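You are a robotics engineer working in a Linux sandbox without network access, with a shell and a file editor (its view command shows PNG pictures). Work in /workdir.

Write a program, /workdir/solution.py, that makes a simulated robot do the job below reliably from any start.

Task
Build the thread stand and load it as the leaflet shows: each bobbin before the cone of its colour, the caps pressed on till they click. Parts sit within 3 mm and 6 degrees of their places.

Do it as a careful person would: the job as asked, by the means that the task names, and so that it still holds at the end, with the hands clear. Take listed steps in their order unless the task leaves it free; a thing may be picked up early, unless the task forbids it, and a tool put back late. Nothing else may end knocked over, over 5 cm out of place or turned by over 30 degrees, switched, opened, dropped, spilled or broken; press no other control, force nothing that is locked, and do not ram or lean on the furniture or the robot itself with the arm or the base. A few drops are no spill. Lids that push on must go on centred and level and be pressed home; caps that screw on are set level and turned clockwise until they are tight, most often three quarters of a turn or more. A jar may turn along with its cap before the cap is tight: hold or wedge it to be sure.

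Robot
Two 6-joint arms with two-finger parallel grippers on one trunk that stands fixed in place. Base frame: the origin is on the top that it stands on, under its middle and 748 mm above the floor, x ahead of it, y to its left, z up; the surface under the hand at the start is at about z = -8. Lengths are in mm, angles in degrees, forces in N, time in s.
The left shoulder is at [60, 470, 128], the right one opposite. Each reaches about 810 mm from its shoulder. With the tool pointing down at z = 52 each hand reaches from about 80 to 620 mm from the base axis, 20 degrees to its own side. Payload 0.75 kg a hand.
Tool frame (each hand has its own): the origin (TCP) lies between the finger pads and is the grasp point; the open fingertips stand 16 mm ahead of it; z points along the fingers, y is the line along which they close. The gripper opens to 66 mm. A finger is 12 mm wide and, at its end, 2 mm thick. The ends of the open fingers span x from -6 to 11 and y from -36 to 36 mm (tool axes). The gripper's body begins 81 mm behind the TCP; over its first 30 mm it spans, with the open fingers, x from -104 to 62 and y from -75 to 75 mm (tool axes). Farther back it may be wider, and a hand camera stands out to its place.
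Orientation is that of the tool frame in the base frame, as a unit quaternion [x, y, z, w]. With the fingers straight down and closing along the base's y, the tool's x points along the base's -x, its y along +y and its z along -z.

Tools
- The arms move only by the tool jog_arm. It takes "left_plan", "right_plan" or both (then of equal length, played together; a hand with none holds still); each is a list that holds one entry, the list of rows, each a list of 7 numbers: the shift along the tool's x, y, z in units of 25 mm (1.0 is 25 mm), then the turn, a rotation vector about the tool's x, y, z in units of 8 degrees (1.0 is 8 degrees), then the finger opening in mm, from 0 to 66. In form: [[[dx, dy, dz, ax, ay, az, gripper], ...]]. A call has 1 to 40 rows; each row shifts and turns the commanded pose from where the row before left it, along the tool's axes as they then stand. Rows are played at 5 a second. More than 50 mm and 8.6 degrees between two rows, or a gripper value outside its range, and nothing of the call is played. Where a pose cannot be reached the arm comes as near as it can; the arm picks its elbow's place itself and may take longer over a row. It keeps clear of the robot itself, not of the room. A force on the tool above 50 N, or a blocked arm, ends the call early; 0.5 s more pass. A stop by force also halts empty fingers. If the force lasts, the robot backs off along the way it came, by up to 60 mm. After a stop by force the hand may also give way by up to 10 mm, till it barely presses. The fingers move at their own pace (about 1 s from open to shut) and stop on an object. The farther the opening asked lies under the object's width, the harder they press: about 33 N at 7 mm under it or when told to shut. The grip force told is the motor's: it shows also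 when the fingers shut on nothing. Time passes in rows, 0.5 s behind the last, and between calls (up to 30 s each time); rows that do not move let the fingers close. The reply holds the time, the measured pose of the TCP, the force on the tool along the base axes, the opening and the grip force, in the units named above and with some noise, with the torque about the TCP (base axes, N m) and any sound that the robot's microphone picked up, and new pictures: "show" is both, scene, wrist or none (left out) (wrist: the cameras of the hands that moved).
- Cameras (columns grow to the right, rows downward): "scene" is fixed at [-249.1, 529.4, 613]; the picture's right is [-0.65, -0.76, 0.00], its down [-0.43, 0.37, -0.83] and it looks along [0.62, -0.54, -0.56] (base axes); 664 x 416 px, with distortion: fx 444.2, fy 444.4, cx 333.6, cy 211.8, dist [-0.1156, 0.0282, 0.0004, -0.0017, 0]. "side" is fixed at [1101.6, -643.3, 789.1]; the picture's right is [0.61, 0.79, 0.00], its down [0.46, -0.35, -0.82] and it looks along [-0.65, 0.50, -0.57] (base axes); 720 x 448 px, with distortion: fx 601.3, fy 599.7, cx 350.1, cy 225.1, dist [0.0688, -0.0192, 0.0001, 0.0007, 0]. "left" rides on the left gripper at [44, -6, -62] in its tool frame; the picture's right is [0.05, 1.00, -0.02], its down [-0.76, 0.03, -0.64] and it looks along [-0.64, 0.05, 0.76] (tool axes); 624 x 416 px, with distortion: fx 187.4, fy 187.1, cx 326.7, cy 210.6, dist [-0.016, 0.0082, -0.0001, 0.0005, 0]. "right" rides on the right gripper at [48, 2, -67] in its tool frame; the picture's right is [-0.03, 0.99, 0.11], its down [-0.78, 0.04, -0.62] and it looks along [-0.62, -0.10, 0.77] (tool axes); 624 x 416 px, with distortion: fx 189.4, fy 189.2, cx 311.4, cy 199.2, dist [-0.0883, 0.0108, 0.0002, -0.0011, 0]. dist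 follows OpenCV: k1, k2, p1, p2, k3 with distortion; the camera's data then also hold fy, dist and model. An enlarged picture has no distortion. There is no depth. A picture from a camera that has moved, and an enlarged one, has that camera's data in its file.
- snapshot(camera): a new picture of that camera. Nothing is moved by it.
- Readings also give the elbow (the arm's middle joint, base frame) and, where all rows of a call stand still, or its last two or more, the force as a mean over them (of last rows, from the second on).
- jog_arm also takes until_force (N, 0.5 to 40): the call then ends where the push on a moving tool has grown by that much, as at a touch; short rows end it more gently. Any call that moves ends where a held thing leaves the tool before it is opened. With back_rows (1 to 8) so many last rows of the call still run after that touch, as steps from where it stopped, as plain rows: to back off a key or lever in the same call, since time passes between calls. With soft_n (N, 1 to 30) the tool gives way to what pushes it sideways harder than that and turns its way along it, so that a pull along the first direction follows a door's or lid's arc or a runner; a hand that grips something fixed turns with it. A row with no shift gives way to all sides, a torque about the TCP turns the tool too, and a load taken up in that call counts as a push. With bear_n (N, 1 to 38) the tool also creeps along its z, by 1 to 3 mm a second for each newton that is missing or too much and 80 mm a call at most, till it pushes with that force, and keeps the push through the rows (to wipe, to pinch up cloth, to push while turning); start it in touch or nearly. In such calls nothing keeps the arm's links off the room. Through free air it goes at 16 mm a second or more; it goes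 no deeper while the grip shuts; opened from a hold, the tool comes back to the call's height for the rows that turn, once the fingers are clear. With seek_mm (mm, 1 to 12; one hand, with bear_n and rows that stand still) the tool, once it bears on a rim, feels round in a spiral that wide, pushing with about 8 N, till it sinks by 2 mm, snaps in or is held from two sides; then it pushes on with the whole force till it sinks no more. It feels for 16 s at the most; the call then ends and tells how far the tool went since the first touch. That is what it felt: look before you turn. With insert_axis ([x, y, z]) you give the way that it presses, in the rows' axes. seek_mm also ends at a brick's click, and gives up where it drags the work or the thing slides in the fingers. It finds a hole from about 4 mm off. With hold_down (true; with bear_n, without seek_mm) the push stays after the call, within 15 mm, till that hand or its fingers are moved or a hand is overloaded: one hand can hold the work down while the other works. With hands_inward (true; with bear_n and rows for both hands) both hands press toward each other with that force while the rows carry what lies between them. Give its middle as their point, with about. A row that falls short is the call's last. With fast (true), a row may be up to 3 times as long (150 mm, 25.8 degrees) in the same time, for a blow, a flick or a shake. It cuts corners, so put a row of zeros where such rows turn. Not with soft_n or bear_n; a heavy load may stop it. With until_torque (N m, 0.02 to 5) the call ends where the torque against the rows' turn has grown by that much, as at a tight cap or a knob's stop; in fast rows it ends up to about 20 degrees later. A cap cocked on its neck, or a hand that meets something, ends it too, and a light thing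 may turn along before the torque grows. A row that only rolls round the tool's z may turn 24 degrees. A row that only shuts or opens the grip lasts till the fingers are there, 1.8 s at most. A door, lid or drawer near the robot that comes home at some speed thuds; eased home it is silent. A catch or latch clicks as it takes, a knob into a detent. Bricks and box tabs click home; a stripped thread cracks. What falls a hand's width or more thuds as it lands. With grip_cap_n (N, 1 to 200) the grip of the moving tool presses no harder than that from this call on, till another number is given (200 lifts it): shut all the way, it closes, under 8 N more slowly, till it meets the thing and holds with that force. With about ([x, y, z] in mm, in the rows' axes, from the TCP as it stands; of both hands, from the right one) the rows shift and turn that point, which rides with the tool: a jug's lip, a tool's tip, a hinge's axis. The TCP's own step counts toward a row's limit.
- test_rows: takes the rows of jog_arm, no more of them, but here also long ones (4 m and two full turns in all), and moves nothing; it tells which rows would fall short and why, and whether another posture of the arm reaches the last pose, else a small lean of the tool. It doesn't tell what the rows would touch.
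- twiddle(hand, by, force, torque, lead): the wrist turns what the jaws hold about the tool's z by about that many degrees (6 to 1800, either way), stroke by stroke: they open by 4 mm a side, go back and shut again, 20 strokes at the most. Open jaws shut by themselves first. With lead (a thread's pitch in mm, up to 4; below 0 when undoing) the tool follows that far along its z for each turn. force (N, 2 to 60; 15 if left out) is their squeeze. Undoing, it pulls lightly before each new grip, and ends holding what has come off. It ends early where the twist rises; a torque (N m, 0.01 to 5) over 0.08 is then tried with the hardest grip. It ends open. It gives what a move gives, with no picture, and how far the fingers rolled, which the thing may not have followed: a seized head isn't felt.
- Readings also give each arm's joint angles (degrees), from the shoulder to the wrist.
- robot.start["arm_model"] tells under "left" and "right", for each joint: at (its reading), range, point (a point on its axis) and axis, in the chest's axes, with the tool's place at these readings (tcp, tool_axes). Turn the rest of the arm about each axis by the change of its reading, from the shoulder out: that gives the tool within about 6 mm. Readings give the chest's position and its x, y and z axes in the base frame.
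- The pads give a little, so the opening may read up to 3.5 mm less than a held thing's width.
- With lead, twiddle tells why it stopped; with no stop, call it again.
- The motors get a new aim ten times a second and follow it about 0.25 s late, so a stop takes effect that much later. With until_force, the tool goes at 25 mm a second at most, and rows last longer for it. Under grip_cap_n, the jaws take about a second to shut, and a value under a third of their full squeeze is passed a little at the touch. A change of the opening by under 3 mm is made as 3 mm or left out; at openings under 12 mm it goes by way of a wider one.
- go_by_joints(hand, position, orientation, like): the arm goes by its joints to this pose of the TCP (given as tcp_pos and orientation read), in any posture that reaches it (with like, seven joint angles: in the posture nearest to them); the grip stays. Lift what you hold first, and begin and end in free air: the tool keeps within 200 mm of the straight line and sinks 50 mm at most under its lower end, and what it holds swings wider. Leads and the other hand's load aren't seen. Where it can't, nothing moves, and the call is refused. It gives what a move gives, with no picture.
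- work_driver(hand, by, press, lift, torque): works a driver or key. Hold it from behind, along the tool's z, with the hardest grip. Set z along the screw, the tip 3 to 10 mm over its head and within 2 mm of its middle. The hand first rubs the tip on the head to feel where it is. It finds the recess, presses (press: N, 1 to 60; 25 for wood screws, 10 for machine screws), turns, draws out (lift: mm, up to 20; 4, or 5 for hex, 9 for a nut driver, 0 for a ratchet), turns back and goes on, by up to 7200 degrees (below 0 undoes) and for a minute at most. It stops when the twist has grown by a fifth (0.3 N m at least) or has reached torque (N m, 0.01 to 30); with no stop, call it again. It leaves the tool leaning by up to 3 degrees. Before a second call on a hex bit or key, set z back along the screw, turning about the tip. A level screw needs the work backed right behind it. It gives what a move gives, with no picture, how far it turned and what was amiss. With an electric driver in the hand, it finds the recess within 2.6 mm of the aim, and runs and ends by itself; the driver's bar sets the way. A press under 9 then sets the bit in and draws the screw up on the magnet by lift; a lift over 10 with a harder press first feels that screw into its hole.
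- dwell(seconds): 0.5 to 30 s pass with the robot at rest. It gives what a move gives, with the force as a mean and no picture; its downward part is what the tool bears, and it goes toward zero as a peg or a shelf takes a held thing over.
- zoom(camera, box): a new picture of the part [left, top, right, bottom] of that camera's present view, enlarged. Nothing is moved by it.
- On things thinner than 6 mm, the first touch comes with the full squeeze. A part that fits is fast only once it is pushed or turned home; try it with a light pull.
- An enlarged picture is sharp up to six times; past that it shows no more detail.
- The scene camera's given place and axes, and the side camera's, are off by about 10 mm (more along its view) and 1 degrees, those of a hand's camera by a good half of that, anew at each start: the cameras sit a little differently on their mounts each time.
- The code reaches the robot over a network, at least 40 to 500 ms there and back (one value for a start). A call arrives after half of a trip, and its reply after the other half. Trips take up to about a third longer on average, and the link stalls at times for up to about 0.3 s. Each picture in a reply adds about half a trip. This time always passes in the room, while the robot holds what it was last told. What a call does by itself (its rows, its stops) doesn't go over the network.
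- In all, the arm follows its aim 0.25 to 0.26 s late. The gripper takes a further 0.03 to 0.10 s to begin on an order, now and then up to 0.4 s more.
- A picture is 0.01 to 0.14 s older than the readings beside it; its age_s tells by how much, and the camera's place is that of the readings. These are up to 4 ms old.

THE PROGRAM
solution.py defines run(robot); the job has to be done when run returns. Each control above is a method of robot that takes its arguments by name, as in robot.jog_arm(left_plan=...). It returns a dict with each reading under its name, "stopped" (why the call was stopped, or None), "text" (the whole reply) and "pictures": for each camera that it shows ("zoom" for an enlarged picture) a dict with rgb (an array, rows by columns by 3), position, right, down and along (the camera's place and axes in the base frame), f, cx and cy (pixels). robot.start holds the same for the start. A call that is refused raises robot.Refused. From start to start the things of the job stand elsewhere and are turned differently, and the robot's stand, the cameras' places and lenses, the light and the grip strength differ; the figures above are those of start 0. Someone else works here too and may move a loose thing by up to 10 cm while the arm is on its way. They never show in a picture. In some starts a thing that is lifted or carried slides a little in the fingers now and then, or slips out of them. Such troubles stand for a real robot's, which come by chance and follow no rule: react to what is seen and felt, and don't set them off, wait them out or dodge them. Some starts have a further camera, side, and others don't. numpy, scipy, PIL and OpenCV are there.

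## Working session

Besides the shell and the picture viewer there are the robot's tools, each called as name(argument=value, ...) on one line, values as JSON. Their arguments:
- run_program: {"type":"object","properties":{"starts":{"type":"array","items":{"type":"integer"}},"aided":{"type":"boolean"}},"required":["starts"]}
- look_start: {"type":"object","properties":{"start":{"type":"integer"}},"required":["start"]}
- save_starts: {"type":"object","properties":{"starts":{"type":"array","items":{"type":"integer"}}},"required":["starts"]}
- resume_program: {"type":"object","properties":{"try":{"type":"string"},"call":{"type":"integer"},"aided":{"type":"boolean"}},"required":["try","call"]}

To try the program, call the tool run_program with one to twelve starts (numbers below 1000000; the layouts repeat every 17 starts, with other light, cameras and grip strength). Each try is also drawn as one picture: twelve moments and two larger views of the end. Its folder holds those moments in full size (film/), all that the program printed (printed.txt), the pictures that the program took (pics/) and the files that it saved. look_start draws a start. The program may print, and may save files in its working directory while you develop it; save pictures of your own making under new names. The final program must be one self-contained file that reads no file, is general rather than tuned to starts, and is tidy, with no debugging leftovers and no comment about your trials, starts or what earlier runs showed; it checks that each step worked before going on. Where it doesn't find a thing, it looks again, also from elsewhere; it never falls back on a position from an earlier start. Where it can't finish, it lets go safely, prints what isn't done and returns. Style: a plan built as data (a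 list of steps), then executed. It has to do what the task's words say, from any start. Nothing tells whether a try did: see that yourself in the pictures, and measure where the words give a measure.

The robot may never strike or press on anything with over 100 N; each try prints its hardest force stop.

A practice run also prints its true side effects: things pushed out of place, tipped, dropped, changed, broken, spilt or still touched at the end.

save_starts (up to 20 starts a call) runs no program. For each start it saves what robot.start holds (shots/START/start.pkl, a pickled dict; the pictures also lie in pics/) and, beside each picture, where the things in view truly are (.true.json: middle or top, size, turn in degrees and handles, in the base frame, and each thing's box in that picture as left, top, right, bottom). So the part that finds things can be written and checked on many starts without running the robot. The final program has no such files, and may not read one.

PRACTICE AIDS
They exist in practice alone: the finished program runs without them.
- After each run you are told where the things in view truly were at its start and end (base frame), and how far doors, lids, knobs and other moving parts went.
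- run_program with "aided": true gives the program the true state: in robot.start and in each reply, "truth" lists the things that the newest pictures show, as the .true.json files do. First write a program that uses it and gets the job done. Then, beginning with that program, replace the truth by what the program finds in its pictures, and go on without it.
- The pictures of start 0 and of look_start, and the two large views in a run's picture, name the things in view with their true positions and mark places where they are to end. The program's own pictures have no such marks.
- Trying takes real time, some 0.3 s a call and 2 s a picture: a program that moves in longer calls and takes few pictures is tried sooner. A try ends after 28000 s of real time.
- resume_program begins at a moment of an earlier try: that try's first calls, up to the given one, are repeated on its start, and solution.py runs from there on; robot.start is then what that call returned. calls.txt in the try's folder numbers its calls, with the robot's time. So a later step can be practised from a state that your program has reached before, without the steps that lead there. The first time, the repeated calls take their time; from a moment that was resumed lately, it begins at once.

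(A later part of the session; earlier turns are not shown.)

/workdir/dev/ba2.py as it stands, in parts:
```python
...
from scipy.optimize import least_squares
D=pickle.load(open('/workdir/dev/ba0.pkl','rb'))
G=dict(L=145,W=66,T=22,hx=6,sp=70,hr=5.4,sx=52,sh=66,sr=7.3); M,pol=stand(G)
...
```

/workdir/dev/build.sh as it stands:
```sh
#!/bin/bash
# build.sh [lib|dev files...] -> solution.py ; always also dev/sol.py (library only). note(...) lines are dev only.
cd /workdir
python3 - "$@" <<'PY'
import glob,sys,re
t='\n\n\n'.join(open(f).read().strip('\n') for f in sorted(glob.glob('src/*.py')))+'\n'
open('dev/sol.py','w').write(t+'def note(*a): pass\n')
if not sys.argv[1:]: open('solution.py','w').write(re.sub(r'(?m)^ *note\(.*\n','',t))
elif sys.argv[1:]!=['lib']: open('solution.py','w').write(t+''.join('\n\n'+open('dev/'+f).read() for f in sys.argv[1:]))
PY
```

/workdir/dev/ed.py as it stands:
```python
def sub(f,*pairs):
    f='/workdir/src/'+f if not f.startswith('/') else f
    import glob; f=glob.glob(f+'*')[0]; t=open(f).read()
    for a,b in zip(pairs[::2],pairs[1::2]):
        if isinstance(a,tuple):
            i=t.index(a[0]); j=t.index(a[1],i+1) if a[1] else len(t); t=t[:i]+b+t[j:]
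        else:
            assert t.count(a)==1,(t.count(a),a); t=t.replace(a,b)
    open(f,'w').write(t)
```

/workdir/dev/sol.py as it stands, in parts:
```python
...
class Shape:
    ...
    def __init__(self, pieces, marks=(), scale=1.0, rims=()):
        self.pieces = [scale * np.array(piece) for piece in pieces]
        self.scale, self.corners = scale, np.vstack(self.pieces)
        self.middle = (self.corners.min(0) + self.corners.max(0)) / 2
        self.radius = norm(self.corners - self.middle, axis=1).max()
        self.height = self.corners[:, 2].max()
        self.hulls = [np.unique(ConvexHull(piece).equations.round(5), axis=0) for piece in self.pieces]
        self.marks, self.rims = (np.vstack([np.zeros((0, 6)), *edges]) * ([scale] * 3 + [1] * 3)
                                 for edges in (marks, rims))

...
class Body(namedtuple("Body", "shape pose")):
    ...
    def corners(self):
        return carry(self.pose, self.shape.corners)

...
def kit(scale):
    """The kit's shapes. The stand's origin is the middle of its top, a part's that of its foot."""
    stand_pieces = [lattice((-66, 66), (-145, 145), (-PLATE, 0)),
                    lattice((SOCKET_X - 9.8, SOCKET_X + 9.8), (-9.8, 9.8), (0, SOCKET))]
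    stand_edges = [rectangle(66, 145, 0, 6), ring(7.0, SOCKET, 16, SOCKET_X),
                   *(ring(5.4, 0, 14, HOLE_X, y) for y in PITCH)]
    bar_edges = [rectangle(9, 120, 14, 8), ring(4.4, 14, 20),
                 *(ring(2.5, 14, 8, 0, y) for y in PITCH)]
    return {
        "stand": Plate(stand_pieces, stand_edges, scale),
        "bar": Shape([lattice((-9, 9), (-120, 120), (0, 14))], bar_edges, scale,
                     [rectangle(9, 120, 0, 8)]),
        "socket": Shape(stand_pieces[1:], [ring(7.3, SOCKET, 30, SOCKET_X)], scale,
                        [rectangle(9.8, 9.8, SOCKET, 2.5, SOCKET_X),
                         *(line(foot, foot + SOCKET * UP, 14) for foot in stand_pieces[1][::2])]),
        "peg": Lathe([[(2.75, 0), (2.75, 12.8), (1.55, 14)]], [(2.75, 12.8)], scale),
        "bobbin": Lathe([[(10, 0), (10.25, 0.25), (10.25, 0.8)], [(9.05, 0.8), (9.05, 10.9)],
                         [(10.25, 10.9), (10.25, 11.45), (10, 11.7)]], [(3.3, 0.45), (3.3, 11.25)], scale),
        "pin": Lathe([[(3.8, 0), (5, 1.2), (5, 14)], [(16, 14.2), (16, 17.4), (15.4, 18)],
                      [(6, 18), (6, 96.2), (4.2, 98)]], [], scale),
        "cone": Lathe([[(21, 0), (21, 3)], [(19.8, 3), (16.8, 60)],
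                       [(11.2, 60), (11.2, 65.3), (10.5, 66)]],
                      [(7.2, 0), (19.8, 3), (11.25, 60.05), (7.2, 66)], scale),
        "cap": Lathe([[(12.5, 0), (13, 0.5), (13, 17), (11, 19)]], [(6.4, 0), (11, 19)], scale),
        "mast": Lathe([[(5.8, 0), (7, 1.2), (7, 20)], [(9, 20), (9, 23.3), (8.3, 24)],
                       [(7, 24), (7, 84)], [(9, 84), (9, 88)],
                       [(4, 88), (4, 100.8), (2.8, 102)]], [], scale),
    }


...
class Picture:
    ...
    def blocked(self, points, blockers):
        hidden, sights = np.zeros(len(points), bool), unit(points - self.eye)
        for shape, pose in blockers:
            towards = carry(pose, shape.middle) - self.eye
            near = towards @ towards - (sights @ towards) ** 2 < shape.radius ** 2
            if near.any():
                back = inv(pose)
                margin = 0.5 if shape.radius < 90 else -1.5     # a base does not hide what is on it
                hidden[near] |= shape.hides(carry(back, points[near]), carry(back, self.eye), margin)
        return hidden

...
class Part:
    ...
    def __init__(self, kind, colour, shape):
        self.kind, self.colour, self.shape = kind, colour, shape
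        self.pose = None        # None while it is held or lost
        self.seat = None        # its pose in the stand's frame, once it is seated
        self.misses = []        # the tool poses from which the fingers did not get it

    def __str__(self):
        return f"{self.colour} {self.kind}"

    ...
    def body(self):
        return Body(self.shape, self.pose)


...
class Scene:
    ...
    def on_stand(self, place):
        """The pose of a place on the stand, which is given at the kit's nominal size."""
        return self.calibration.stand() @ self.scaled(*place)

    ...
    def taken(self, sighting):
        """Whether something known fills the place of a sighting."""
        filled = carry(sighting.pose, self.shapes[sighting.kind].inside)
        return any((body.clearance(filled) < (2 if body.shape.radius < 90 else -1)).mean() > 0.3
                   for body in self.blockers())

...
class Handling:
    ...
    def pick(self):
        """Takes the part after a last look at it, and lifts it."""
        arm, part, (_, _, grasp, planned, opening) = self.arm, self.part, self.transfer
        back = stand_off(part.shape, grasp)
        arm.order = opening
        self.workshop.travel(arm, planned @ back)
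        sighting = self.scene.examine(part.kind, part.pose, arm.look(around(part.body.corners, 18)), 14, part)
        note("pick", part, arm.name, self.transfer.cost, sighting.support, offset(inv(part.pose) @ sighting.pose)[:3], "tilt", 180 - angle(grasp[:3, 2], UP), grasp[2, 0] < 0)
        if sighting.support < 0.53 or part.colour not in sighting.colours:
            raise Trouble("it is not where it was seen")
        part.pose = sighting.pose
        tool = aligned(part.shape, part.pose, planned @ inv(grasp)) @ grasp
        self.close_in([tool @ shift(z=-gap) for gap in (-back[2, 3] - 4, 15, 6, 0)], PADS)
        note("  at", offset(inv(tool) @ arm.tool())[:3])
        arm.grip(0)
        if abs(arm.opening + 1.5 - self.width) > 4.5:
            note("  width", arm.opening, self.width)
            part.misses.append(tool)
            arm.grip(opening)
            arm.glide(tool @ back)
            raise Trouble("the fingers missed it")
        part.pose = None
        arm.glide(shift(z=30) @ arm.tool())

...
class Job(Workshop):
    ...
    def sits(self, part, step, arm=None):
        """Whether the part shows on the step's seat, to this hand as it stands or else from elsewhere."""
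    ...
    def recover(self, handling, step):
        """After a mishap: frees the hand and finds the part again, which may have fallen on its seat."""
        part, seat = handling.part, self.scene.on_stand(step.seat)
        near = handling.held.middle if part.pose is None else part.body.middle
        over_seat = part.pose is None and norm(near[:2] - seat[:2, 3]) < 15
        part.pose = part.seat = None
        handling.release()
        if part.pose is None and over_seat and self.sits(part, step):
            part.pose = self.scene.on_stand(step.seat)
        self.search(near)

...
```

```bash
cd /workdir && python3 dev/margins.py 023 024; grep -h " pick " runs/02[34]_*/o.txt | awk '{print $4,$5,$8}' | sort -k3 -n | head -30; grep -n -E "pick|TROUBLE|search|found|gone|refuted|maybe|closer|relay" runs/024_start177/o.txt | tail -50
```

```text
pick sup     bob 0.93 0.83 174p34 | pin 0.91 0.74 177p67 | con 0.91 0.82 159p135 | cap 0.88 0.64 161p95 | mas 0.77 0.71 159p167 | bar 0.92 0.62 177p185
load sup     bob 0.91 0.77 0p24 | pin 0.94 0.63 183p69 | con 0.89 0.78 153p87 | cap 0.92 0.64 161p103 | mas 0.78 0.68 177p123 | bar 0.72 0.64 177p218
target sup   bob 0.88 0.62 158p43 | pin 0.98 0.68 183p68 | con 0.94 0.83 153p75 | cap 0.93 0.60 177p98 | mas 0.95 0.89 163p118 | bar 0.56 0.42 177p198
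target shift bob 0.32 1.02 177p46 | pin 0.30 2.98 164p68 | con 0.67 3.69 159p125 | cap 0.58 1.63 156p121 | mas 0.92 1.49 168p120 | bar 0.44 1.25 158p123
stand shift  bob 0.50 2.50 165p37 | pin 0.45 2.31 177p52 | con 0.42 2.92 159p87 | cap 0.47 4.00 159p143 | mas 0.36 1.00 177p122 | bar 0.41 2.52 183p126
home z       bob 1.60 2.30 168p38 | pin 0.60 2.40 165p60 | con 0.20 1.50 159p70 | cap 2.20 4.10 156p108 | mas 2.20 0.10 177p123 | bar 0.70 0.30 161p121
sits sup     bob 0.94 0.87 168p28 | pin 0.91 0.80 177p66 | con 0.88 0.81 164p82 | cap 0.89 0.76 161p112 | mas 0.71 0.63 183p123 | bar 0.86 0.80 158p125
sits xy      bob 0.62 3.23 165p34 | pin 0.54 1.04 159p56 | con 1.97 5.56 159p93 | cap 0.61 1.70 159p148 | mas 1.35 2.91 161p117 | bar 0.80 1.44 156p134
sits z       bob 1.70 2.60 177p49 | pin 0.45 1.20 126p50 | con 0.20 0.60 183p94 | cap 2.30 3.00 155p108 | mas 0.60 1.30 174p118 | bar 0.10 1.50 164p129
sits ang     bob 0.17 0.50 164p48 | pin 0.30 0.85 177p56 | con 1.08 1.28 163p91 | cap 0.22 0.36 171p114 | mas 0.50 0.71 161p117 | bar 0.40 0.73 159p176
grey cap 0.13
yellow bobbin 0.13
teal bar 0.58
teal bar 0.62
teal bar 0.63
teal bar 0.63
teal bar 0.63
grey cap 0.64
teal bar 0.64
grey cap 0.69
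steel mast 0.71
steel mast 0.72
steel mast 0.72
steel mast 0.72
grey pin 0.74
steel mast 0.76
steel mast 0.76
steel mast 0.76
steel mast 0.77
steel mast 0.77
grey cap 0.78
grey cap 0.78
steel mast 0.78
steel mast 0.78
steel mast 0.79
grey cap 0.80
grey cap 0.81
steel mast 0.81
blue cone 0.82
blue cone 0.82
24:[47 p20] found blue bobbin 0.88 [-92.3 -215.7 -20.9] 1.00
25:[47 p20]   maybe bobbin 0.87
26:[47 p20] found green bobbin 0.87 [-37.8 -325.9 -20.9] 1.00
27:[47 p20]   maybe pin 0.82
28:[47 p20] found grey pin 0.82 [74.8 204.4 -18.9] 1.00
29:[47 p20]   maybe cap 0.80
30:[47 p20] found grey cap 0.80 [-120.5 250.7 -20.9] 1.00
31:[47 p20]   maybe mast 0.77
32:[47 p20] found steel mast 0.77 [44.5 324.8 -19.1] 1.00
33:[47 p20]   maybe cap 0.76
34:[47 p20] found grey cap 0.76 [-95.0 381.9 -26.5] 1.00
35:[47 p20]   maybe cap 0.76
36:[50 p21]    closer cap 0.81
37:[50 p21] found grey cap 0.81 [-55.9 246.0 -21.3] 1.00
38:[50 p21]   maybe cap 0.62
39:[52 p22]    closer cap 0.75
40:[54 p23]    closer cap 0.83
41:[54 p23] found grey cap 0.83 [-109.1 328.2 -20.2] 1.00
42:[54 p23]   maybe pin 0.51
43:[56 p24]    closer pin 0.66
44:[58 p25]    closer pin 0.77
45:[58 p25] found grey pin 0.77 [-28.2 312.8 -5.0] -0.11
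46:[61 p26] pick red bobbin right 0.37 0.93 [-0.2 -0.7 2.4] tilt 15.00 True
60:[104 p32] pick yellow bobbin right 0.01 0.95 [0.5 0.2 3.0] tilt 5.00 True
75:[140 p38] pick green bobbin right 0.17 0.91 [1.3 0.4 3.0] tilt 15.00 True
90:[178 p44] pick blue bobbin right 0.01 0.94 [0.4 -0.2 2.0] tilt 5.00 True
104:[212 p50] pick grey pin left 0.41 0.87 [0.9 0.6 0.9] tilt 25.00 True
125:[262 p57] pick grey pin left 0.01 0.89 [0.9 -0.4 0.6] tilt 15.00 True
139:[292 p62] pick grey pin left 0.01 0.88 [0.7 -0.2 0.9] tilt 5.00 True
153:[326 p67] pick grey pin left 4.85 0.74 [-0.4 -1.1 0.8] tilt 65.00 True
167:[357 p72] pick red cone right 0.88 0.90 [-0.5 -0.8 0.4] tilt 25.00 True
181:[393 p78] pick yellow cone right 0.01 0.90 [0.7 -0.3 0.4] tilt 15.00 True
195:[428 p84] pick green cone right 0.01 0.92 [-0.1 0.2 0.5] tilt 15.00 True
209:[462 p90] pick blue cone right 0.01 0.91 [1.1 0.8 0.9] tilt 15.00 True
223:[501 p96] pick grey cap left 1.08 0.90 [0.2 0.7 1.1] tilt 25.00 True
245:[544 p102] pick grey cap left 0.21 0.90 [0.5 -1.3 0.7] tilt 15.00 True
266:[591 p108] pick grey cap left 0.01 0.78 [1.4 -0.4 -0.6] tilt 5.00 True
287:[645 p114] pick grey cap left 0.10 0.87 [0.8 -1.4 0.2] tilt 5.00 False
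309:[689 p120] pick steel mast left 0.20 0.77 [1.2 -0.3 -1.9] tilt 15.00 True
326:[721 p125] pick teal bar left 0.37 0.58 [4.6 -11.4 0.2] tilt 25.00 True
378:[860 p141] TROUBLE teal bar it does not go onto its seat
381:[873 p143] pick teal bar left 0.57 0.63 [0.6 -1.3 0.3] tilt 15.00 True
427:[986 p161] TROUBLE teal bar it does not go onto its seat
430:[998 p163] pick teal bar left 0.59 0.64 [-0.6 -1.5 0.3] tilt 15.00 True
482:[1121 p179] TROUBLE teal bar it does not go onto its seat
501:[1141 p185] pick teal bar left 0.61 0.62 [-0.0 -2.4 0.3] tilt 15.00 True
532:[1200 p208] TROUBLE teal bar it does not go onto its seat
535:[1212 p210] pick teal bar left 0.61 0.63 [1.2 -2.1 0.3] tilt 15.00 True
587:[1346 p226] TROUBLE teal bar it does not go onto its seat
590:[1356 p228] pick teal bar left 0.59 0.63 [1.2 -2.6 0.4] tilt 15.00 True
```

```bash
cd /workdir && cat src/30_arm.py
```

```text
# ------------------------------------------------------------------------------- calibration

class Trouble(Exception):
    """A step did not work out; the job may try it again."""


class Calibration:
    """A Kalman filter over the places of stand and tray, their size, and both arms' errors."""

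    WORK = [60, 80, 15, 10, 0.05,                   # the stand's x, y, z, yaw and size
            60, 80, 10]                             # the tray's x, y and yaw
    ARM = [1.2, 1.2, 1.2, 3, 2, 3,                  # joint offsets
           3, 3, 3, 0.5, 0.5, 0.01,                 # the arm's foot
           3.5, 3.5, 6, 0.4, 0.4, 0.4,              # the camera's mount
           0.5, 0.3]                                # sag of shoulder and wrist

    def __init__(self):
        self.state = np.r_[330, 0, 20, 0, 1, 330, 0, 0, np.zeros(2 * len(self.ARM))]
        self.scale = 1.0        # that of the shapes in use
        self.forget()

    def forget(self):
        self.covariance = leeway(*self.WORK, *self.ARM, *self.ARM)

    def errors(self, index, state=None):
        return (self.state if state is None else state)[len(self.WORK):].reshape(2, -1)[index]

    def stand(self, state=None):
        x, y, z, yaw = (self.state if state is None else state)[:4]
        return shift(x, y, z) @ turn("z", yaw)

    def tray(self, state=None):
        x, y, z, yaw = (self.state if state is None else state)[[5, 6, 2, 7]]
        return shift(x, y, z) @ turn("z", yaw)

    def centre_tray(self):
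        self.state[5:8] = self.state[[0, 1, 3]]

    def fix_scale(self):
        column = self.covariance[:, 4]
        self.covariance = self.covariance - np.outer(column, column) / column[4]
        self.scale = self.state[4]

    def loosen_stand(self, distance):
        """Allows for the stand having been pushed by about this much."""
        self.covariance[[0, 1, 3], [0, 1, 3]] += np.square([distance, distance, 0.4 * distance])

    def observe(self, picture, shape, seen_at, noise, reach, need, blockers=(), start=None):
        """Fits a shape that seen_at(state) places in the camera's frame, and learns from it.

        Gives its pose in the camera's frame, or None if less than need of its outline is found.
        """
        expected = seen_at(self.state)
        slopes = np.transpose([offset(seen_at(self.state + tiny) @ inv(expected)) * 1e3
                               for tiny in 1e-3 * np.eye(len(self.state))])
        doubt = slopes @ self.covariance @ slopes.T + noise
        match = fit(picture, Body(shape, picture.pose @ expected), picture.pose, doubt, reach,
                    blockers, None if start is None else picture.pose @ start)
        if match.support < need or match.count < 20:
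            return None
        gain = self.covariance @ slopes.T @ inv(doubt)
        self.state = self.state + gain @ match.step
        self.covariance = self.covariance - gain @ (doubt - match.covariance) @ gain.T
        self.covariance = (self.covariance + self.covariance.T) / 2
        return inv(picture.pose) @ match.pose


# -------------------------------------------------------------------------------------- arms

class Arm:
    """One arm: its kinematics, its motion and its hand camera.

    Joint angles here are waist, shoulder, elbow, forearm roll, wrist pitch and wrist roll, zero
    with the arm straight up, as the motors read them. Tool poses are the calibrated, true ones.
    """

    STIFFNESS = np.array([43, 265, 227, 78, 48, 10.4])      # of the joints, in N m a radian

    def __init__(self, robot, name, calibration):
        self.robot, self.name, self.calibration = robot, name, calibration
        self.index, self.side = (0, 1) if name == "left" else (1, -1)
        start = robot.start
        model = start["arm_model"][name]
        chest = frame(np.transpose(start["chest axes"]), start["chest position"])
        self.shoulder, elbow, wrist = carry(chest, np.array(model["point"])[[1, 3, 5]])
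        tool = frame(chest[:3, :3] @ np.transpose(model["tool_axes"]), start[name + "_tcp_pos"])
        tool = nudge(offset(tool))
        self.links = norm(np.diff([self.shoulder, elbow, wrist, tool[:3, 3]], axis=0), axis=1)
        self.joints = self.inverse(tool)
        self.limits = np.delete(model["range"], 2, 0) + [6.0, -6.0]
        self.limits[1:3] += (self.joints[1:3] - np.take(model["at"], [1, 3]))[:, None]
        self.limits[2, 0], self.limits[4, 0] = 12, 8      # clear of a straight elbow and wrist
        self.full_view = Picture(start["pictures"][name])
        self.mount = nudge(offset(inv(tool) @ self.full_view.pose))
        self.aim = tool
        self.order = self.opening = start[name + "_width"]
        self.force = np.zeros(3)
        self.clicked = False
        # Friction makes each joint trail: its aim leads by an amount learnt for either direction.
        self.rising = np.ones(6, int)
        self.lead = np.array([[-0.2, -1.7, -0.9, -0.2, -0.5, -0.2], [0.2, -0.4, 0.0, 0.2, 0.1, 0.2]])
        # Rows count from the commanded pose, so that is first set to a known one.
        self.call("go_by_joints", hand=name, position=start[name + "_tcp_pos"],
                  orientation=start[name + "_orientation"], like=start[name + "_joint angles"])

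    def call(self, control, **arguments):
        try:
            return getattr(self.robot, control)(**arguments)
        except self.robot.Refused as refusal:
            raise Trouble(f"refused: {refusal}") from None

    # Kinematics as read.

    def chain(self, joints):
        """The poses of elbow, wrist and tool."""
        elbow = shift(*self.shoulder) @ turn("z", joints[0]) @ turn("y", joints[1]) \
            @ shift(z=self.links[0])
        wrist = elbow @ turn("y", joints[2]) @ shift(z=self.links[1]) @ turn("z", joints[3])
        return elbow, wrist, wrist @ turn("y", joints[4]) @ turn("z", joints[5]) @ shift(z=self.links[2])

    def inverse(self, tool):
        upper, fore, hand = self.links
        wrist = tool[:3, 3] - hand * tool[:3, 2] - self.shoulder
        elbow = np.arccos(np.clip((wrist @ wrist - upper ** 2 - fore ** 2) / (2 * upper * fore), -1, 1))
        shoulder = np.arctan2(np.hypot(*wrist[:2]), wrist[2]) \
            - np.arctan2(fore * np.sin(elbow), upper + fore * np.cos(elbow))
        waist = bearing(wrist)
        rest = (turn("z", waist) @ turn("y", np.degrees(shoulder + elbow))).T @ tool
        return np.r_[waist, np.degrees([shoulder, elbow, np.arctan2(rest[1, 2], rest[0, 2]),
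                                        np.arctan2(np.hypot(*rest[:2, 2]), rest[2, 2]),
                                        np.arctan2(rest[2, 1], -rest[2, 0])])]

    # Kinematics as calibrated.

    def foot(self, errors):
        return shift(*self.shoulder) @ nudge(errors[6:12]) @ shift(*-self.shoulder)

    @staticmethod
    def bend(joints, errors):
        upper, fore, hand = np.sin(np.radians(np.cumsum(joints[[1, 2, 4]])))
        return errors[:6] + [0, errors[18] * (upper + fore - 1.5), 0, 0, errors[19] * hand, 0]

    def tool(self, joints=None, state=None):
        joints = self.joints if joints is None else joints
        errors = self.calibration.errors(self.index, state)
        return self.foot(errors) @ self.chain(joints + self.bend(joints, errors))[2]

    def lens_pose(self, state=None):
        """The camera in the tool's frame."""
        return self.mount @ nudge(self.calibration.errors(self.index, state)[12:18])

    def camera(self, joints=None, state=None):
        return self.tool(joints, state) @ self.lens_pose(state)

    def posture(self, tool):
        """The joint angles that put the tool there, or None if it is out of reach."""
        errors = self.calibration.errors(self.index)
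        joints = self.inverse(inv(self.foot(errors)) @ tool)
        joints -= self.bend(joints - errors[:6], errors)
        within = (joints > self.limits[:, 0]) & (joints < self.limits[:, 1])
        return joints if within.all() else None

    # Motion.

    def play(self, aims):
        """Sends the commanded pose through these poses."""
        for done in range(0, len(aims), 40):
            poses = [self.aim, *aims[done:done + 40]]
            rows = [[*(offset(inv(a) @ b) / [25, 25, 25, 8, 8, 8]).round(8).tolist(), float(self.order)]
                    for a, b in zip(poses, poses[1:])]
            reply = self.call("jog_arm", **{self.name + "_plan": [rows]})
            read = frame(Rotation.from_quat(reply[self.name + "_orientation"]).as_matrix(),
                         reply[self.name + "_tcp_pos"])
            self.joints, self.aim = self.inverse(read), poses[-1]
            self.opening = reply[self.name + "_width"]
            self.force = np.array(reply[self.name + "_contact_force"])
            self.clicked |= bool(re.search("heard:.*(snap|click)", reply["text"]))
            if reply["stopped"]:
                self.aim = read
                raise Trouble(reply["stopped"].split(";")[0])

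    def drive(self, aims, pace):
        """Takes the joints' aim through these postures at this pace (mm a row), easing in and out."""
        aims = [self.inverse(self.aim), *aims]
        poses = [self.chain(joints)[2] for joints in aims]
        lengths = [max(norm(a[:3, 3] - b[:3, 3]) / pace, np.abs(p - q).sum() / 8, np.abs(p - q)[:2].max() / 3, 0.05)
                   for a, b, p, q in zip(poses, poses[1:], aims, aims[1:])]
        marks = np.r_[0, np.cumsum(lengths)]
        count = int(marks[-1] + min(marks[-1], 2) + 2)
        speeds = np.minimum(np.minimum(np.arange(count) + 0.7, np.arange(count)[::-1] + 0.5), 2.2)
        times = marks[-1] * np.cumsum(speeds) / speeds.sum()
        rows = np.transpose([np.interp(times, marks, column) for column in np.transpose(aims)])
        self.play([self.chain(joints)[2] for joints in rows] + poses[-1:])

    def leads(self, joints):
        """The leads for falling and for rising angles; the shoulder's grow with the arm's reach."""
        reach = self.links[:2] @ np.sin(np.radians(np.cumsum(joints[1:3])))
        return self.lead * [1, max(reach, 160) / 400, 1, 1, 1, 1]

    def follow(self, postures, pace=30.0):
        """Moves through the postures, and learns how far the joints trail."""
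        aims, last, run = [], self.joints, np.zeros(6)
        for joints in postures:
            moving = abs(joints - last) > 0.15
            rising = np.where(moving, joints > last, self.rising)
            run = run * (rising == self.rising) + moving * abs(joints - last)
            self.rising, last = rising, np.where(moving, joints, last)
            aims.append(joints + self.leads(joints)[rising, range(6)])
        self.drive(aims, pace)
        self.lead[self.rising, range(6)] += 0.35 * (run > 1) * np.clip(postures[-1] - self.joints, -1, 1)
        self.lead = np.sort(np.clip(self.lead, -3, 3), axis=0)

    def straight(self, *tools):
        """Postures along straight lines from one tool pose to the next."""
        postures = []
        for start, goal in zip(tools, tools[1:]):
            step = offset(inv(start) @ goal)
            count = 1 + int(norm(step[:3]) / 4 + norm(step[3:]) / 3)
            postures += [self.posture(start @ nudge(t * step)) for t in np.arange(1, count + 1) / count]
        if postures[-1] is None:
            raise Trouble("the place is out of reach")
        return [joints for joints in postures if joints is not None]

    def glide(self, *goals, pace=10.0):
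        self.follow(self.straight(self.tool(), *goals), pace)

    def levers(self, point):
        """How far a point of the tool moves (mm) for each degree of each joint."""
        here = carry(self.tool(), point)
        return np.transpose([100 * (carry(self.tool(self.joints + tiny), point) - here)
                             for tiny in 0.01 * np.eye(6)])

    def steer(self, start, goal, point, pace=3.0):
        """Goes on from start to goal, and makes up for what a point of the tool is off at start.

        A joint that rests or turns back sticks, so the forearm's roll and the joints that are
        moving anyway do the making up.
        """
        way = np.array(self.straight(start, start, goal))
        along = carry(goal, point) - carry(start, point)
        miss = carry(start, point) - carry(self.tool(), point)
        behind = miss @ unit(along)
        miss = np.clip(miss + unit(along) * (np.clip(behind, -norm(along), 3) - behind), -4, 4)
        levers = self.levers(point)
        share = np.minimum(abs(way[-1] - way[0]) * norm(levers, axis=0) / norm(along), 0.6)
        weights = (share + [0.05, 0.05, 0.1, 0.6, 0.3, 0]) ** 2 / (norm(levers, axis=0) ** 2 + 1)
        trim = weights * (levers.T @ np.linalg.solve(levers * weights @ levers.T + 0.01 * np.eye(3), 0.75 * miss))
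        aims = self.inverse(self.aim) + trim + way - way[0]
        aims[0] += 0.3 * (aims[1] - aims[0])
        self.drive(aims, pace)

    def arc_miss(self, point, place):
        """How far the arc on which the shoulder would lower a point of the tool is off a place.

        Also gives what a degree of each joint does about that.
        """
        levers = self.levers(point)
        across = np.c_[np.eye(2), -levers[:2, 1] / levers[2, 1]]
        return across @ (place - carry(self.tool(), point)), across @ levers

    def trim(self, point, move):
        """The turns of two joints near the wrist that shift the arc of a point of the tool sideways."""
        effects, turns = self.arc_miss(point, point)[1], np.zeros(6)
        used = [3, 4 if norm(effects[:, 4]) > 1.3 else 2]
        shares = np.linalg.lstsq(unit(effects[:, used].T).T, move, rcond=0.2)[0]
        turns[used] = (shares + 0.3 * np.sign(shares)) * (abs(shares) > 0.2) / norm(effects[:, used], axis=0)
        return turns

    def creep(self, point, place=None, drop=0.0, push=0.0):
        """A small step for a point of the tool: lower by drop (mm), or push down harder (N).

        The shoulder alone lowers it, so that no other joint sticks and slips on the way, while
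        the wrist trims its arc toward a place.
        """
        aim, levers = self.inverse(self.aim), self.levers(point)
        if drop > 0:
            aim[1] = max(aim[1], self.joints[1] + self.leads(self.joints)[1, 1] - 0.4) - drop / levers[2, 1]
        aim -= np.degrees(push * np.degrees(levers[2]) / 1000 / self.STIFFNESS)
        if place is not None:
            miss = self.arc_miss(point, place)[0]
            aim += self.trim(point, 0.6 * miss / max(1, norm(miss) / 2))
        self.play([self.chain(aim)[2]] * 2)

    def wiggle(self, point, place, radius):
        """Circles a place with a point of the tool, so that a part that bears on a rim can slide in."""
        miss, sizes = np.clip(self.arc_miss(point, place)[0], -3, 3), radius * np.sin(np.linspace(0.4, np.pi, 14))
        aims = [self.inverse(self.aim) + self.trim(point, miss + size * np.array([np.cos(k), np.sin(k)]))
                for k, size in enumerate(sizes)]
        self.play([self.chain(aim)[2] for aim in aims])

    def grip(self, opening):
        self.order = opening
        self.play([self.aim] * 3)

    @property
    def holding(self):
        return self.order == 0 and self.opening > 3

    # Sight.

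    def sees(self, point):
        """Whether a point, given in the tool's frame, lies in the camera's view."""
        self.full_view.pose = self.lens_pose()
        return self.full_view.shows(point[None])[0]

    def look(self, points=None):
        """Takes a picture, enlarged to what holds the given points."""
        view = self.full_view
        view.pose = self.camera()
        low, high = np.zeros(2), view.size
        if points is not None:
            pixels = np.clip(view.project(points), 0, view.size)
            span = np.clip((np.ptp(pixels, axis=0) / view.size).max(), 0.25, 1) * view.size
            low = np.clip((pixels.min(0) + pixels.max(0) - span) / 2, 0, view.size - span)
            high = low + span
        reply = self.call("zoom", camera=self.name, box=[int(v) for v in (*low, *high)])
        picture = Picture(reply["pictures"]["zoom"])
        picture.joints = self.inverse(picture.pose @ inv(self.mount))
        picture.fingers = Body(fingers(self.opening), None)
        return self.register(picture)

    def register(self, picture):
        """Gives one of this hand's pictures its pose by the present calibration."""
        picture.pose = self.camera(picture.joints)
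        picture.fingers = Body(picture.fingers.shape, inv(self.lens_pose()))
        return picture

    def observe_fingers(self, picture):
        """Learns the camera's mount from where the fingers show."""
        shape, picture.fingers = picture.fingers.shape, None
        guess = picture.pose @ inv(self.mount)
        moves = lattice(spread(13, 1), spread(13, 1), spread(22, 2))
        scores = scan([picture], Body(shape, guess), moves @ picture.pose[:3, :3].T, 1.5)
        seen = self.calibration.observe(
            picture, shape, lambda state: inv(self.lens_pose(state)),
            leeway(0.2, 0.2, 0.2, 0.15, 0.15, 0.15), 2, 0.75,
            start=shift(*moves[scores.argmax()]) @ inv(self.mount))
        picture.fingers = Body(shape, None)
        picture.widened.clear()
        del picture.unhidden
        self.register(picture)
        return seen is not None

    def observe(self, picture, shape, place, reach, need, blockers=(), start=None):
        """Learns from where a shape at place(state) shows. Gives its pose in the camera's frame."""
        calibration = self.calibration

        def seen_at(state):
            pose = inv(self.camera(picture.joints, state)) @ place(state)
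            pose[:3, 3] *= calibration.scale / state[4]
            return pose

        seen = calibration.observe(self.register(picture), shape, seen_at,
                                   leeway(0.5, 0.5, 0.5, 0.12, 0.12, 0.12), reach, need, blockers, start)
        self.register(picture)
        return seen
```

```bash
cd /workdir && cat src/50_planner.py; cat dev/log.py
```

```text
# ---------------------------------------------------------------------------------- planning

# How each kind of part is gripped: its width, the heights on it that will do, how far ahead of
# the TCP the pads take it, and the tool's best tilt and its heading against it.
Hold = namedtuple("Hold", "width heights ahead tilt heading", defaults=[0])
HOLDS = {
    "bobbin": Hold(20.5, (6, 11), 12, 5),
    "pin": Hold(12, (76, 58, 44, 33, 88), 6, 10),
    "cone": Hold(36, (40, 50, 25), 6, 15),
    "cap": Hold(26, (9, 14), 9, 5),
    "mast": Hold(14, (58, 70, 40), 8, 35),
    "bar": Hold(18, (7,), 11, 5, 90),
}
Transfer = namedtuple("Transfer", "cost arm grasp pick opening")


def pointing(place, heading, tilt):
    """A tool pose: fingers down, then tilted toward the heading with the camera underneath."""
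    return shift(*place) @ turn("z", heading) @ turn("y", 180 - tilt)


def grasps(part, start, goal):
    """The ways to grip a part between two poses, as (cost, the tool's pose in the part's frame)."""
    hold, shape = HOLDS[part.kind], part.shape
    begins_upright, ends_upright = (abs(pose[2, 2]) > 0.8 for pose in (start, goal))
    flip = 180 * (start[2, 2] < -0.8)
    tilts = [np.copysign(abs(flip - abs(tilt)), tilt) for tilt in range(-95, 96, 10)]
    for (rank, height), tilt in itertools.product(enumerate(hold.heights), tilts):
        grasp = pointing(height * shape.scale * UP, hold.heading, tilt) @ shift(-3.5, 0, -hold.ahead)
        floors = [(resting(shape, 0 * UP, flip, 0), 3)] * int(begins_upright or ends_upright)
        if not (begins_upright and ends_upright):
            floors.append((resting(shape, 0 * UP, shape.lying, 0) @ turn("z", 180 * (tilt < 0)), 7))
        for floor, most in floors:      # the fingertips are raised clear of what the part rests on
            lowest = carry(floor @ grasp, list(FINGER.values()))[:, 2].min()
            grasp = shift(*np.clip(2 - lowest, 0, most) * floor[2, :3]) @ grasp
        askew = tilt - hold.tilt if ends_upright else abs(tilt) - 90
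        yield (0.3 if shape.height > 30 else 1) * rank + (askew / 45) ** 2, grasp


def stand_off(shape, grasp):
    """The step back, in the tool's frame, that takes the open fingers clear of a part."""
    return shift(z=-np.clip(26 - carry(inv(grasp), shape.corners)[:, 2].min(), 32, 60))


@cache
def hand(opening):
    """Points on the hand, in the tool's frame."""
    def box(xs, ys, zs):
        points = lattice(*(np.linspace(a, b, 2 + int(abs(b - a) / 18)) for a, b in (xs, ys, zs)))
        return points[((points == points.min(0)) | (points == points.max(0))).any(1)]

    finger = [line(FINGER[a], FINGER[b], 12)[:, :3] for a, b in (
        ("tip_near", "knee_in"), ("tip_out", "knee_out"), ("tip_far", "root_far"), ("tip_far", "root_out"))]
    finger = np.vstack([*finger, *FINGER.values(), box((-27, 22), (7, 26), (-62, -46))]) + [0, opening / 2, 0]
    return np.vstack([finger, finger * [1, -1, 1], box((-22, 22), (-75, 75), (-100, -64)),
                      box((-38, 30), (-30, 30), (-235, -110)), box((-108, -45), (-24, 24), (-150, -103)),
                      box((36, 62), (-17, 17), (-82, -56))])


def risk(points, room, bodies):
    """For each body, 0 if all points have the room that they want and 1 at a touch; summed."""
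    total, low, high = 0.0, points.min(0) - room.max(), points.max(0) + room.max()
    for body in bodies:
        least, most = body.bounds
        if (least > high).any() or (most < low).any():
            continue
        wanted = room + 3 * (body.shape.radius < 90)
        near = np.maximum(least - points, points - most).max(1) < wanted
        if near.any():
            total += max(1 - (body.clearance(points[near]) / wanted[near]).min(), 0) ** 2
    return total


def hand_risk(tools, opening, bodies, extra=0.0):
    """The risk for the hand at all these poses; its tips want less room than its body."""
    points = hand(round(opening))
    room = extra + np.clip(3.4 - 0.12 * points[:, 2], 1.5, 13)
    return risk(np.vstack([carry(tool, points) for tool in tools]), np.tile(room, len(tools)), bodies)


def load_risk(tools, load, bodies, room):
    """The risk for a body that the hand holds at all these poses."""
    points = np.vstack([carry(tool @ load.pose, load.shape.points[::2]) for tool in tools])
    return risk(points, np.full(len(points), room), bodies)


def strain(arm, tools):
    """How awkward the worst of these poses is for the arm; infinite if one is out of reach."""
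    worst = 0.0
    for tool in tools:
        joints = arm.posture(tool)
        if joints is None:
            return np.inf
        cramped = np.maximum(1 - np.abs(joints[:, None] - arm.limits).min(1) / 24, 0)
        worst = max(worst, 3 * cramped @ cramped + (joints[3] / 100) ** 2 + (joints[5] / 170) ** 2)
    return worst


def likeness(tool, other):
    """How alike two grips are: 1 if they are the same, 0 if they are well apart or crosswise."""
    return max(1 - norm(abs(tool - other)[:3, 3] / 30 + np.cross(tool[:3, 1], other[:3, 1]) ** 2), 0)


def cheapest(options, surcharge, limit=np.inf):
    """The cheapest (cost, option) once the slow surcharge(option, leeway) is added to each cost."""
    best = (limit, None)
    for cost, option in sorted(options, key=first):
        if cost >= best[0]:
            break
        extra, result = surcharge(option, best[0] - cost)
        if cost + extra < best[0]:
            best = (cost + extra, result)
    return best if best[1] is not None else (np.inf, None)


def price(danger, bearable=1.0):
    return 6 * danger / bearable if danger < bearable else np.inf


def spins(shape, pose):
    """The poses that are as good as this one for a part, being turned about its axis."""
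    if not isinstance(shape, Lathe):
        return [pose, pose @ turn("z", 180)]
    if abs(pose[2, 2]) > 0.8:
        return [pose @ turn("z", spin) for spin in range(0, 360, 12)]
    ends = [pose] + [pose @ shift(z=shape.height) @ turn("x", 180)] * shape.reversible
    return [end @ turn("z", bearing(end[2]) + spin) for end in ends for spin in (0, 180, 12, -12, 168, 192)]


class Planner:
    """Chooses grips and routes that are within reach and touch nothing."""

    def __init__(self, scene, arms, bearable=1.0):
        self.scene, self.arms = scene, arms
        self.bearable = bearable    # the risk that a pick may have; above 1, the fingers may graze things

    def stooping(self, tool):
        """The cost of bringing the hand's body low beside the tray, where other things lie about."""
        tray, body = self.scene.fixture("tray"), carry(tool, [(62, 0, -56), (-108, 0, -103)])
        heights = body[:, 2] - tray.middle[2]
        beside = tray.clearance(body - heights[:, None] * UP) > 0
        return (beside * np.maximum(55 - heights, 0) ** 2).sum() / 400

    def picking(self, arm, part, pose, grasp, limit=np.inf):
        """The best (cost, (tool pose, opening)) for taking the part from this pose."""
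        bodies, back, width = self.scene.obstacles(part), stand_off(part.shape, grasp), HOLDS[part.kind].width
        tools = [spun @ grasp for spun in spins(part.shape, pose)]
        options = [(strain(arm, [tool, tool @ back, shift(z=30) @ tool]) + self.stooping(tool)
                    + sum(likeness(tool, miss) for miss in part.misses), tool) for tool in tools]

        def surcharge(tool, leeway_left):
            way = [tool, tool @ shift(z=back[2, 3] / 2), tool @ back, shift(z=25) @ tool]

            def opened(opening, _):
                risks = [hand_risk([tool], closing, bodies) for closing in np.arange(width, opening, 5)]
                return price(max(hand_risk(way, opening, bodies), *risks), self.bearable), (tool, opening)

            if price(hand_risk([tool], width, bodies), self.bearable) >= leeway_left:
                return np.inf, None
            return cheapest([(0, width + 20), (0.5, width + 10), (2, width + 5)], opened, leeway_left)

        return cheapest(options, surcharge, limit)

    def placing(self, arm, part, pose, depth, grasp, limit=np.inf):
        """The best (cost, tool pose) for lowering the part to this pose from depth above it."""
        bodies, back = self.scene.obstacles(part), stand_off(part.shape, grasp)
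        tools = [spun @ grasp for spun in spins(part.shape, pose)]
        options = [(strain(arm, [shift(z=depth + 15) @ tool, tool, tool @ back]), tool) for tool in tools]

        def surcharge(tool, _):
            way = [tool, tool @ shift(z=back[2, 3] / 2), tool @ back]
            way += [shift(z=z) @ tool for z in np.arange(15, depth + 30, 20)]
            return price(hand_risk(way, HOLDS[part.kind].width + 10, bodies)), tool

        return cheapest(options, surcharge, limit)

    def transfer(self, part, start, goal, depth, limit=12.0):
        """The best way for one hand to take the part from start to goal, or None."""
        def surcharge(option, leeway_left):
            arm, grasp = option
            taking, pick = self.picking(arm, part, start, grasp, leeway_left)
            if pick is None:
                return np.inf, None
            putting, _ = self.placing(arm, part, goal, depth, grasp, leeway_left - taking)
            return taking + putting, (arm, grasp, *pick)

        able = [arm for arm in self.arms
                if max(norm(pose[:3, 3] - arm.shoulder) for pose in (start, goal)) < arm.links.sum()]
        # To be lined up, the part's foot and the seat under it have to be in the camera's view.
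        options = [(cost + 6 * (depth > 0 and not arm.sees(carry(inv(grasp), -20 * UP))), (arm, grasp))
                   for cost, grasp in grasps(part, start, goal) for arm in able]
        cost, best = cheapest(options, surcharge, limit)
        return best and Transfer(cost, *best)

    def rests(self, part, near):
        """Poses in which the part could be put down on the tray, as (cost, pose), roomy and near first."""
        scene, shape = self.scene, part.shape
        spots = scene.scale * lattice(spread(110, 20) - 20, spread(340, 20), [-PLATE])
        spots = carry(scene.calibration.tray(), spots)
        others = [*scene.blockers(part), scene.fixture("rim")]
        room = np.min([body.clearance(spots + 3 * UP) for body in others], 0)
        costs = norm(spots - near, axis=1) / 300 + (np.maximum(70 - room, 0) / 30) ** 2
        leans = [(0, 0)] + [(shape.lying, yaw) for yaw in range(0, 360, 45)] * isinstance(shape, Lathe)
        for _ in range(3):
            best = costs.argmin()
            for lean, yaw in leans:
                pose = resting(shape, spots[best], lean, yaw)
                points = carry(pose, shape.points)
                unsteady = (lean == 0) == (part.kind in ("pin", "mast"))
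                if risk(points, np.full(len(points), 6.0), others) == 0:
                    yield costs[best] + 3 * unsteady, pose
            costs[norm(spots - spots[best], axis=1) < 70] = np.inf

    def relay(self, part, goal, depth, limit):
        """A pose to put the part down in for a better grip, and the transfer to it; or None."""
        def surcharge(rest, leeway_left):
            onward = self.transfer(part, rest, goal, depth, min(leeway_left, 8))
            righting = rest[2, 2] - part.pose[2, 2] > 0.5
            later = onward.cost if onward else 8 if righting else np.inf
            transfer = self.transfer(part, part.pose, rest, 0, leeway_left - later)
            return (transfer.cost + later, (rest, transfer)) if transfer else (np.inf, None)

        return cheapest(self.rests(part, goal[:3, 3]), surcharge, limit)[1]

    def clear_away(self, part):
        """A free place for a part that is in the way, and the transfer to it; or None."""
        def surcharge(rest, leeway_left):
            transfer = self.transfer(part, part.pose, rest, 0, leeway_left)
            return (transfer.cost, (rest, transfer)) if transfer else (np.inf, None)

        return cheapest(self.rests(part, part.body.middle), surcharge, 12)[1]

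    @staticmethod
    def raised(arm, tool, height):
        """The posture for the tool lifted to a height, and drawn in as far as its reach needs."""
        lift = max(height - tool[2, 3], 0)
        inward = unit((arm.shoulder - tool[:3, 3]) * [1, 1, 0])
        postures = (arm.posture(shift(*lift * (UP + pull * inward)) @ tool) for pull in (0, 0.3, 0.6, 1, -0.5))
        return next((joints for joints in postures if joints is not None), None)

    def route(self, arm, goal, load=None):
        """Postures that lead to the goal over the lowest clear way; load is a body in the hand."""
        end, bodies = arm.posture(goal), self.scene.obstacles()
        if end is None:
            raise Trouble("the place is out of reach")

        def surcharge(height, _):
            way = [arm.joints, self.raised(arm, arm.tool(), height), self.raised(arm, goal, height), end]
            way = [joints for joints in way if joints is not None]
            tools = [arm.tool(joints) for a, b in zip(way, way[1:])
                     for joints in np.linspace(a, b, 2 + int(np.abs(b - a) @ [0.5, 0.4, 0.3, 0.1, 0.1, 0.1]))]
            across = [arm.tool(joints) for joints in np.linspace(way[1], way[-2], 30)]
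            danger = hand_risk(tools, arm.opening, bodies) + hand_risk(across, arm.opening, bodies, 14)
            if load:
                danger += load_risk(tools, load, bodies, 5) + load_risk(across, load, bodies, 24)
            return 10 * danger, way[1:]

        lowest = min(arm.tool()[2, 3], goal[2, 3])
        return cheapest([(lift / 150, lowest + lift) for lift in range(0, 260, 25)], surcharge)[1]
# ---- dev logging
import pickle, time, traceback
np.set_printoptions(precision=1,suppress=True,linewidth=190)
LOG=[]; OUT=open('o.txt','w'); STATE={'calls':0,'t':0,'p':0}
def fmt(v):
    if isinstance(v,np.ndarray) and v.ndim==1: return '['+' '.join('%.1f'%x for x in v)+']'
    return '%.2f'%v if isinstance(v,(float,np.floating)) else str(v)
def note(*a): print('[%d p%d]'%(STATE['calls'],STATE['p']-1),*map(fmt,a),file=OUT,flush=True)
say=note; MAXCALLS=2200; MAXPICS=230
import resource, builtins
def print(*a,**k): builtins.print(*a,**k) if k else note('PRINT',*a)
class Spy:
    def __init__(s,r): s.r=r; s.start=r.start; s.Refused=r.Refused; s.truth=r.start.get('truth')
    def __getattr__(s,n):
        def f(**k):
            if STATE['calls']>MAXCALLS or STATE['p']>MAXPICS: raise SystemExit('dev cut-off')
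            z=getattr(s.r,n)(**k); STATE['calls']+=1; STATE['t']=z.get('time',STATE['t']); s.last=z
            if z.get('truth'): s.truth=z['truth']
            if n not in('zoom','snapshot'):
                ex=[l for l in z['text'].split('\n') if not l.startswith(('left_','right_','time','chest','stops so far')) and 'joints allow' not in l]
                if ex: note('   !!',[e[:160] for e in ex])
            return z
        return f
_look=Arm.look
def look(s,*a,**k):
    p=_look(s,*a,**k); d=dict(s.robot.last['pictures']['zoom']); d['rgb']=cv2.imencode('.png',d['rgb'])[1]
    p.no=STATE['p']; STATE['p']+=1; sc=STATE['job'].scene
    LOG.append(dict(kind='pic',no=p.no,call=STATE['calls'],hand=s.name,data=d,pose=p.pose,joints=p.joints,opening=s.opening,lens_pose=s.lens_pose(),state=s.calibration.state.copy(),cov=s.calibration.covariance.copy(),scale=s.calibration.scale,truth=s.robot.truth,tag=traceback.extract_stack()[-2].name,fits=[],parts=sc and [(q.pose,q.seat) for q in sc.parts],leaflet=sc and sc.leaflet.pose))
    p.entry=LOG[-1]
    return p
Arm.look=look
_play=Arm.play
def play(s,aims,**k):
    try: return _play(s,aims,**k)
    finally: LOG.append(dict(kind='move',call=STATE['calls'],hand=s.name,aim=s.inverse(aims[-1]),joints=s.joints,force=s.force,torque=s.robot.last.get(s.name+'_wrist_torque'),opening=s.opening,order=s.order,rows=len(aims),lead=s.lead.copy(),rising=s.rising.copy(),tags=[f.name for f in traceback.extract_stack()[-6:-1]]))
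Arm.play=play
_fit=fit
def fit(picture,body,pivot,covariance,reach,blockers=(),start=None):
    m=_fit(picture,body,pivot,covariance,reach,blockers,start)
    if hasattr(picture,'entry') and picture.no==STATE['p']-1 and len(picture.entry['fits'])<5:
        sc=STATE['job'].scene; name=sc and next((n for n,v in sc.shapes.items() if v is body.shape),None)
        picture.entry['fits'].append(dict(px=picture.outline(Body(body.shape,m.pose),blockers)[1],support=m.support,name=name,pose=m.pose,start=body.pose,cam=picture.pose))
    return m
_init=Job.__init__
def init(s,r): STATE['job']=s; _init(s,r)
Job.__init__=init
_run=run
def run(robot):
    robot=Spy(robot); LOG.append(dict(kind='start',r=dict(robot.start)))
    try: _run(robot)
    except SystemExit: note('CUT')
    finally: note('end cpu %.0f t %.0f mem %d'%(time.process_time(),STATE['t'],resource.getrusage(0).ru_maxrss/1024)); pickle.dump(LOG,open('log.pkl','wb'))
```

```bash
cd /workdir && cat > /tmp/e.py <<'EOF'
import sys; sys.path.insert(0,'/workdir/dev')
from ed import sub
sub('10','''                       [(4, 88), (4, 100.8), (2.8, 102)]], [], scale),''','''                       [(4, 88), (4, 100.8), (2.8, 102)]], [(4, 100.8), (2.8, 102)], scale),''',
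'''        self.height = self.corners[:, 2].max()
''','''        self.height = self.corners[:, 2].max()
        self.broad = np.ptp(self.corners[:, :2], axis=0).min() > 60       # so that things can stand on it
''')
sub('20','''                margin = 0.5 if shape.radius < 90 else -1.5     # a base does not hide what is on it
''','''                margin = -1.5 if shape.broad else 0.5       # a base does not hide what is on it
''')
sub('40','''(2 if body.shape.radius < 90 else -1)''','''(-1 if body.shape.broad else 2)''',
'''        self.misses = []        # the tool poses from which the fingers did not get it
''','''        self.misses = []        # the tool poses from which the fingers did not get it
        # The share of its outline that has to show before it is taken; a bar slid lengthwise still half fits.
        self.need = 0.78 if kind == "bar" else 0.6
''')
sub('50','''3 * (body.shape.radius < 90)''','''3 * (not body.shape.broad)''')
sub('60','''        if sighting.support < 0.53 or part.colour not in sighting.colours:
''','''        if sighting.support < part.need or part.colour not in sighting.colours:
            part.need = max(part.need - 0.05, 0.53)
''',
'''        if part.pose is None and over_seat and self.sits(part, step):
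            part.pose = self.scene.on_stand(step.seat)
''','''        if part.pose is not None:
            near, part.pose = part.body.middle, None
        elif over_seat and self.sits(part, step):
            part.pose = self.scene.on_stand(step.seat)
''')
EOF
python3 /tmp/e.py && grep -n "radius [<>] 90" src/* ; dev/build.sh log.py; cat dev/tg.py; grep -h "found steel\|found teal" runs/02[34]_*/o.txt | awk '{print $5,$6}' | sort | tr '\n' ' '
```

```text
src/40_scene.py:125:        relief = Relief(body for body in self.obstacles() if body.shape.height < 70 and body.shape.radius > 90)
# tg.py : re-fit the seats of logged line-ups and compare with where the part really went in
from lp import *
import lp,re
from collections import defaultdict
np.set_printoptions(precision=2,suppress=True,linewidth=170)
num=lambda s:[float(x) for x in re.findall(r'-?\d+\.?\d*',s)]
D=defaultdict(list); ld=lp.load; plan=build_plan(COLOURS)
for d in sorted(glob.glob('/workdir/runs/02[23]_*')):
    run=d.split('/')[-1]; L=ld(run); E=pics(L); lp.load=lambda r:L
    for l in open(d+'/o.txt'):
        m=re.match(r'\[(\d+) p(-?\d+)\] +(\S+) ?(.*)',l); c,p,k,r=m.groups()
        if k=='target': no=int(p); old=np.array(num(r)[2:5]); sup=num(r)[0]
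        if k!='miss': continue
        real=old+num(r)[:3]; e=E[no]; _,job=rebuild(run,no); arm=job.arms[e['hand']=='right']; arm.joints=e['joints']; sc=job.scene
        f=max(e['fits'][:4],key=lambda f:f['support']); st=job.calibration.stand()
        step=min((s for s in plan if s.kind==f['name']),key=lambda s:norm((st@sc.scaled(*s.seat))[:2,3]-f['pose'][:2,3]))
        h=Handling(job,Part(step.kind,'',sc.shapes[step.kind]),Transfer(0,arm,inv(f['pose'])@arm.tool(),None,0))
        P=pic(e); P.fingers=Body(fingers(e['opening']+4),P.fingers.pose); mouth=carry(st@sc.scaled(*step.seat),step.depth*sc.scale*UP)
        u=unit((mouth-arm.shoulder)[:2]); R=np.array([u,[-u[1],u[0]]])
        for name,s in [(step.kind,step)]+[('hole',step._replace(target='hole',target_place=(*step.seat[:2],0)))]*(step.kind=='pin'):
            s2,mv=h.find_target(P,s,mouth); D[name].append([*R@(old-real)[:2],*R@(mv-real)[:2],sup,s2,mv[2]])
            if norm((mv-old)[:2])>1.2: print(run,no,name,'old',sup,old,'new %.2f'%s2,mv,'real',real[:2])
for k,v in D.items():
    v=np.array(v); print(k,len(v),'old',v[:,:2].mean(0),v[:,:2].std(0),'new',v[:,2:4].mean(0),v[:,2:4].std(0),'minsup',v[:,4:6].min(0),'z',v[:,6].mean().round(2),v[:,6].std().round(2))
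bar 0.79 bar 0.82 bar 0.83 bar 0.84 bar 0.85 bar 0.85 bar 0.86 bar 0.86 bar 0.86 bar 0.87 bar 0.87 bar 0.87 bar 0.88 bar 0.89 bar 0.89 bar 0.91 mast 0.72 mast 0.76 mast 0.76 mast 0.77 mast 0.77 mast 0.77 mast 0.78 mast 0.78 mast 0.79 mast 0.80 mast 0.80 mast 0.81 mast 0.82 mast 0.83 mast 0.84 mast 0.84 
```

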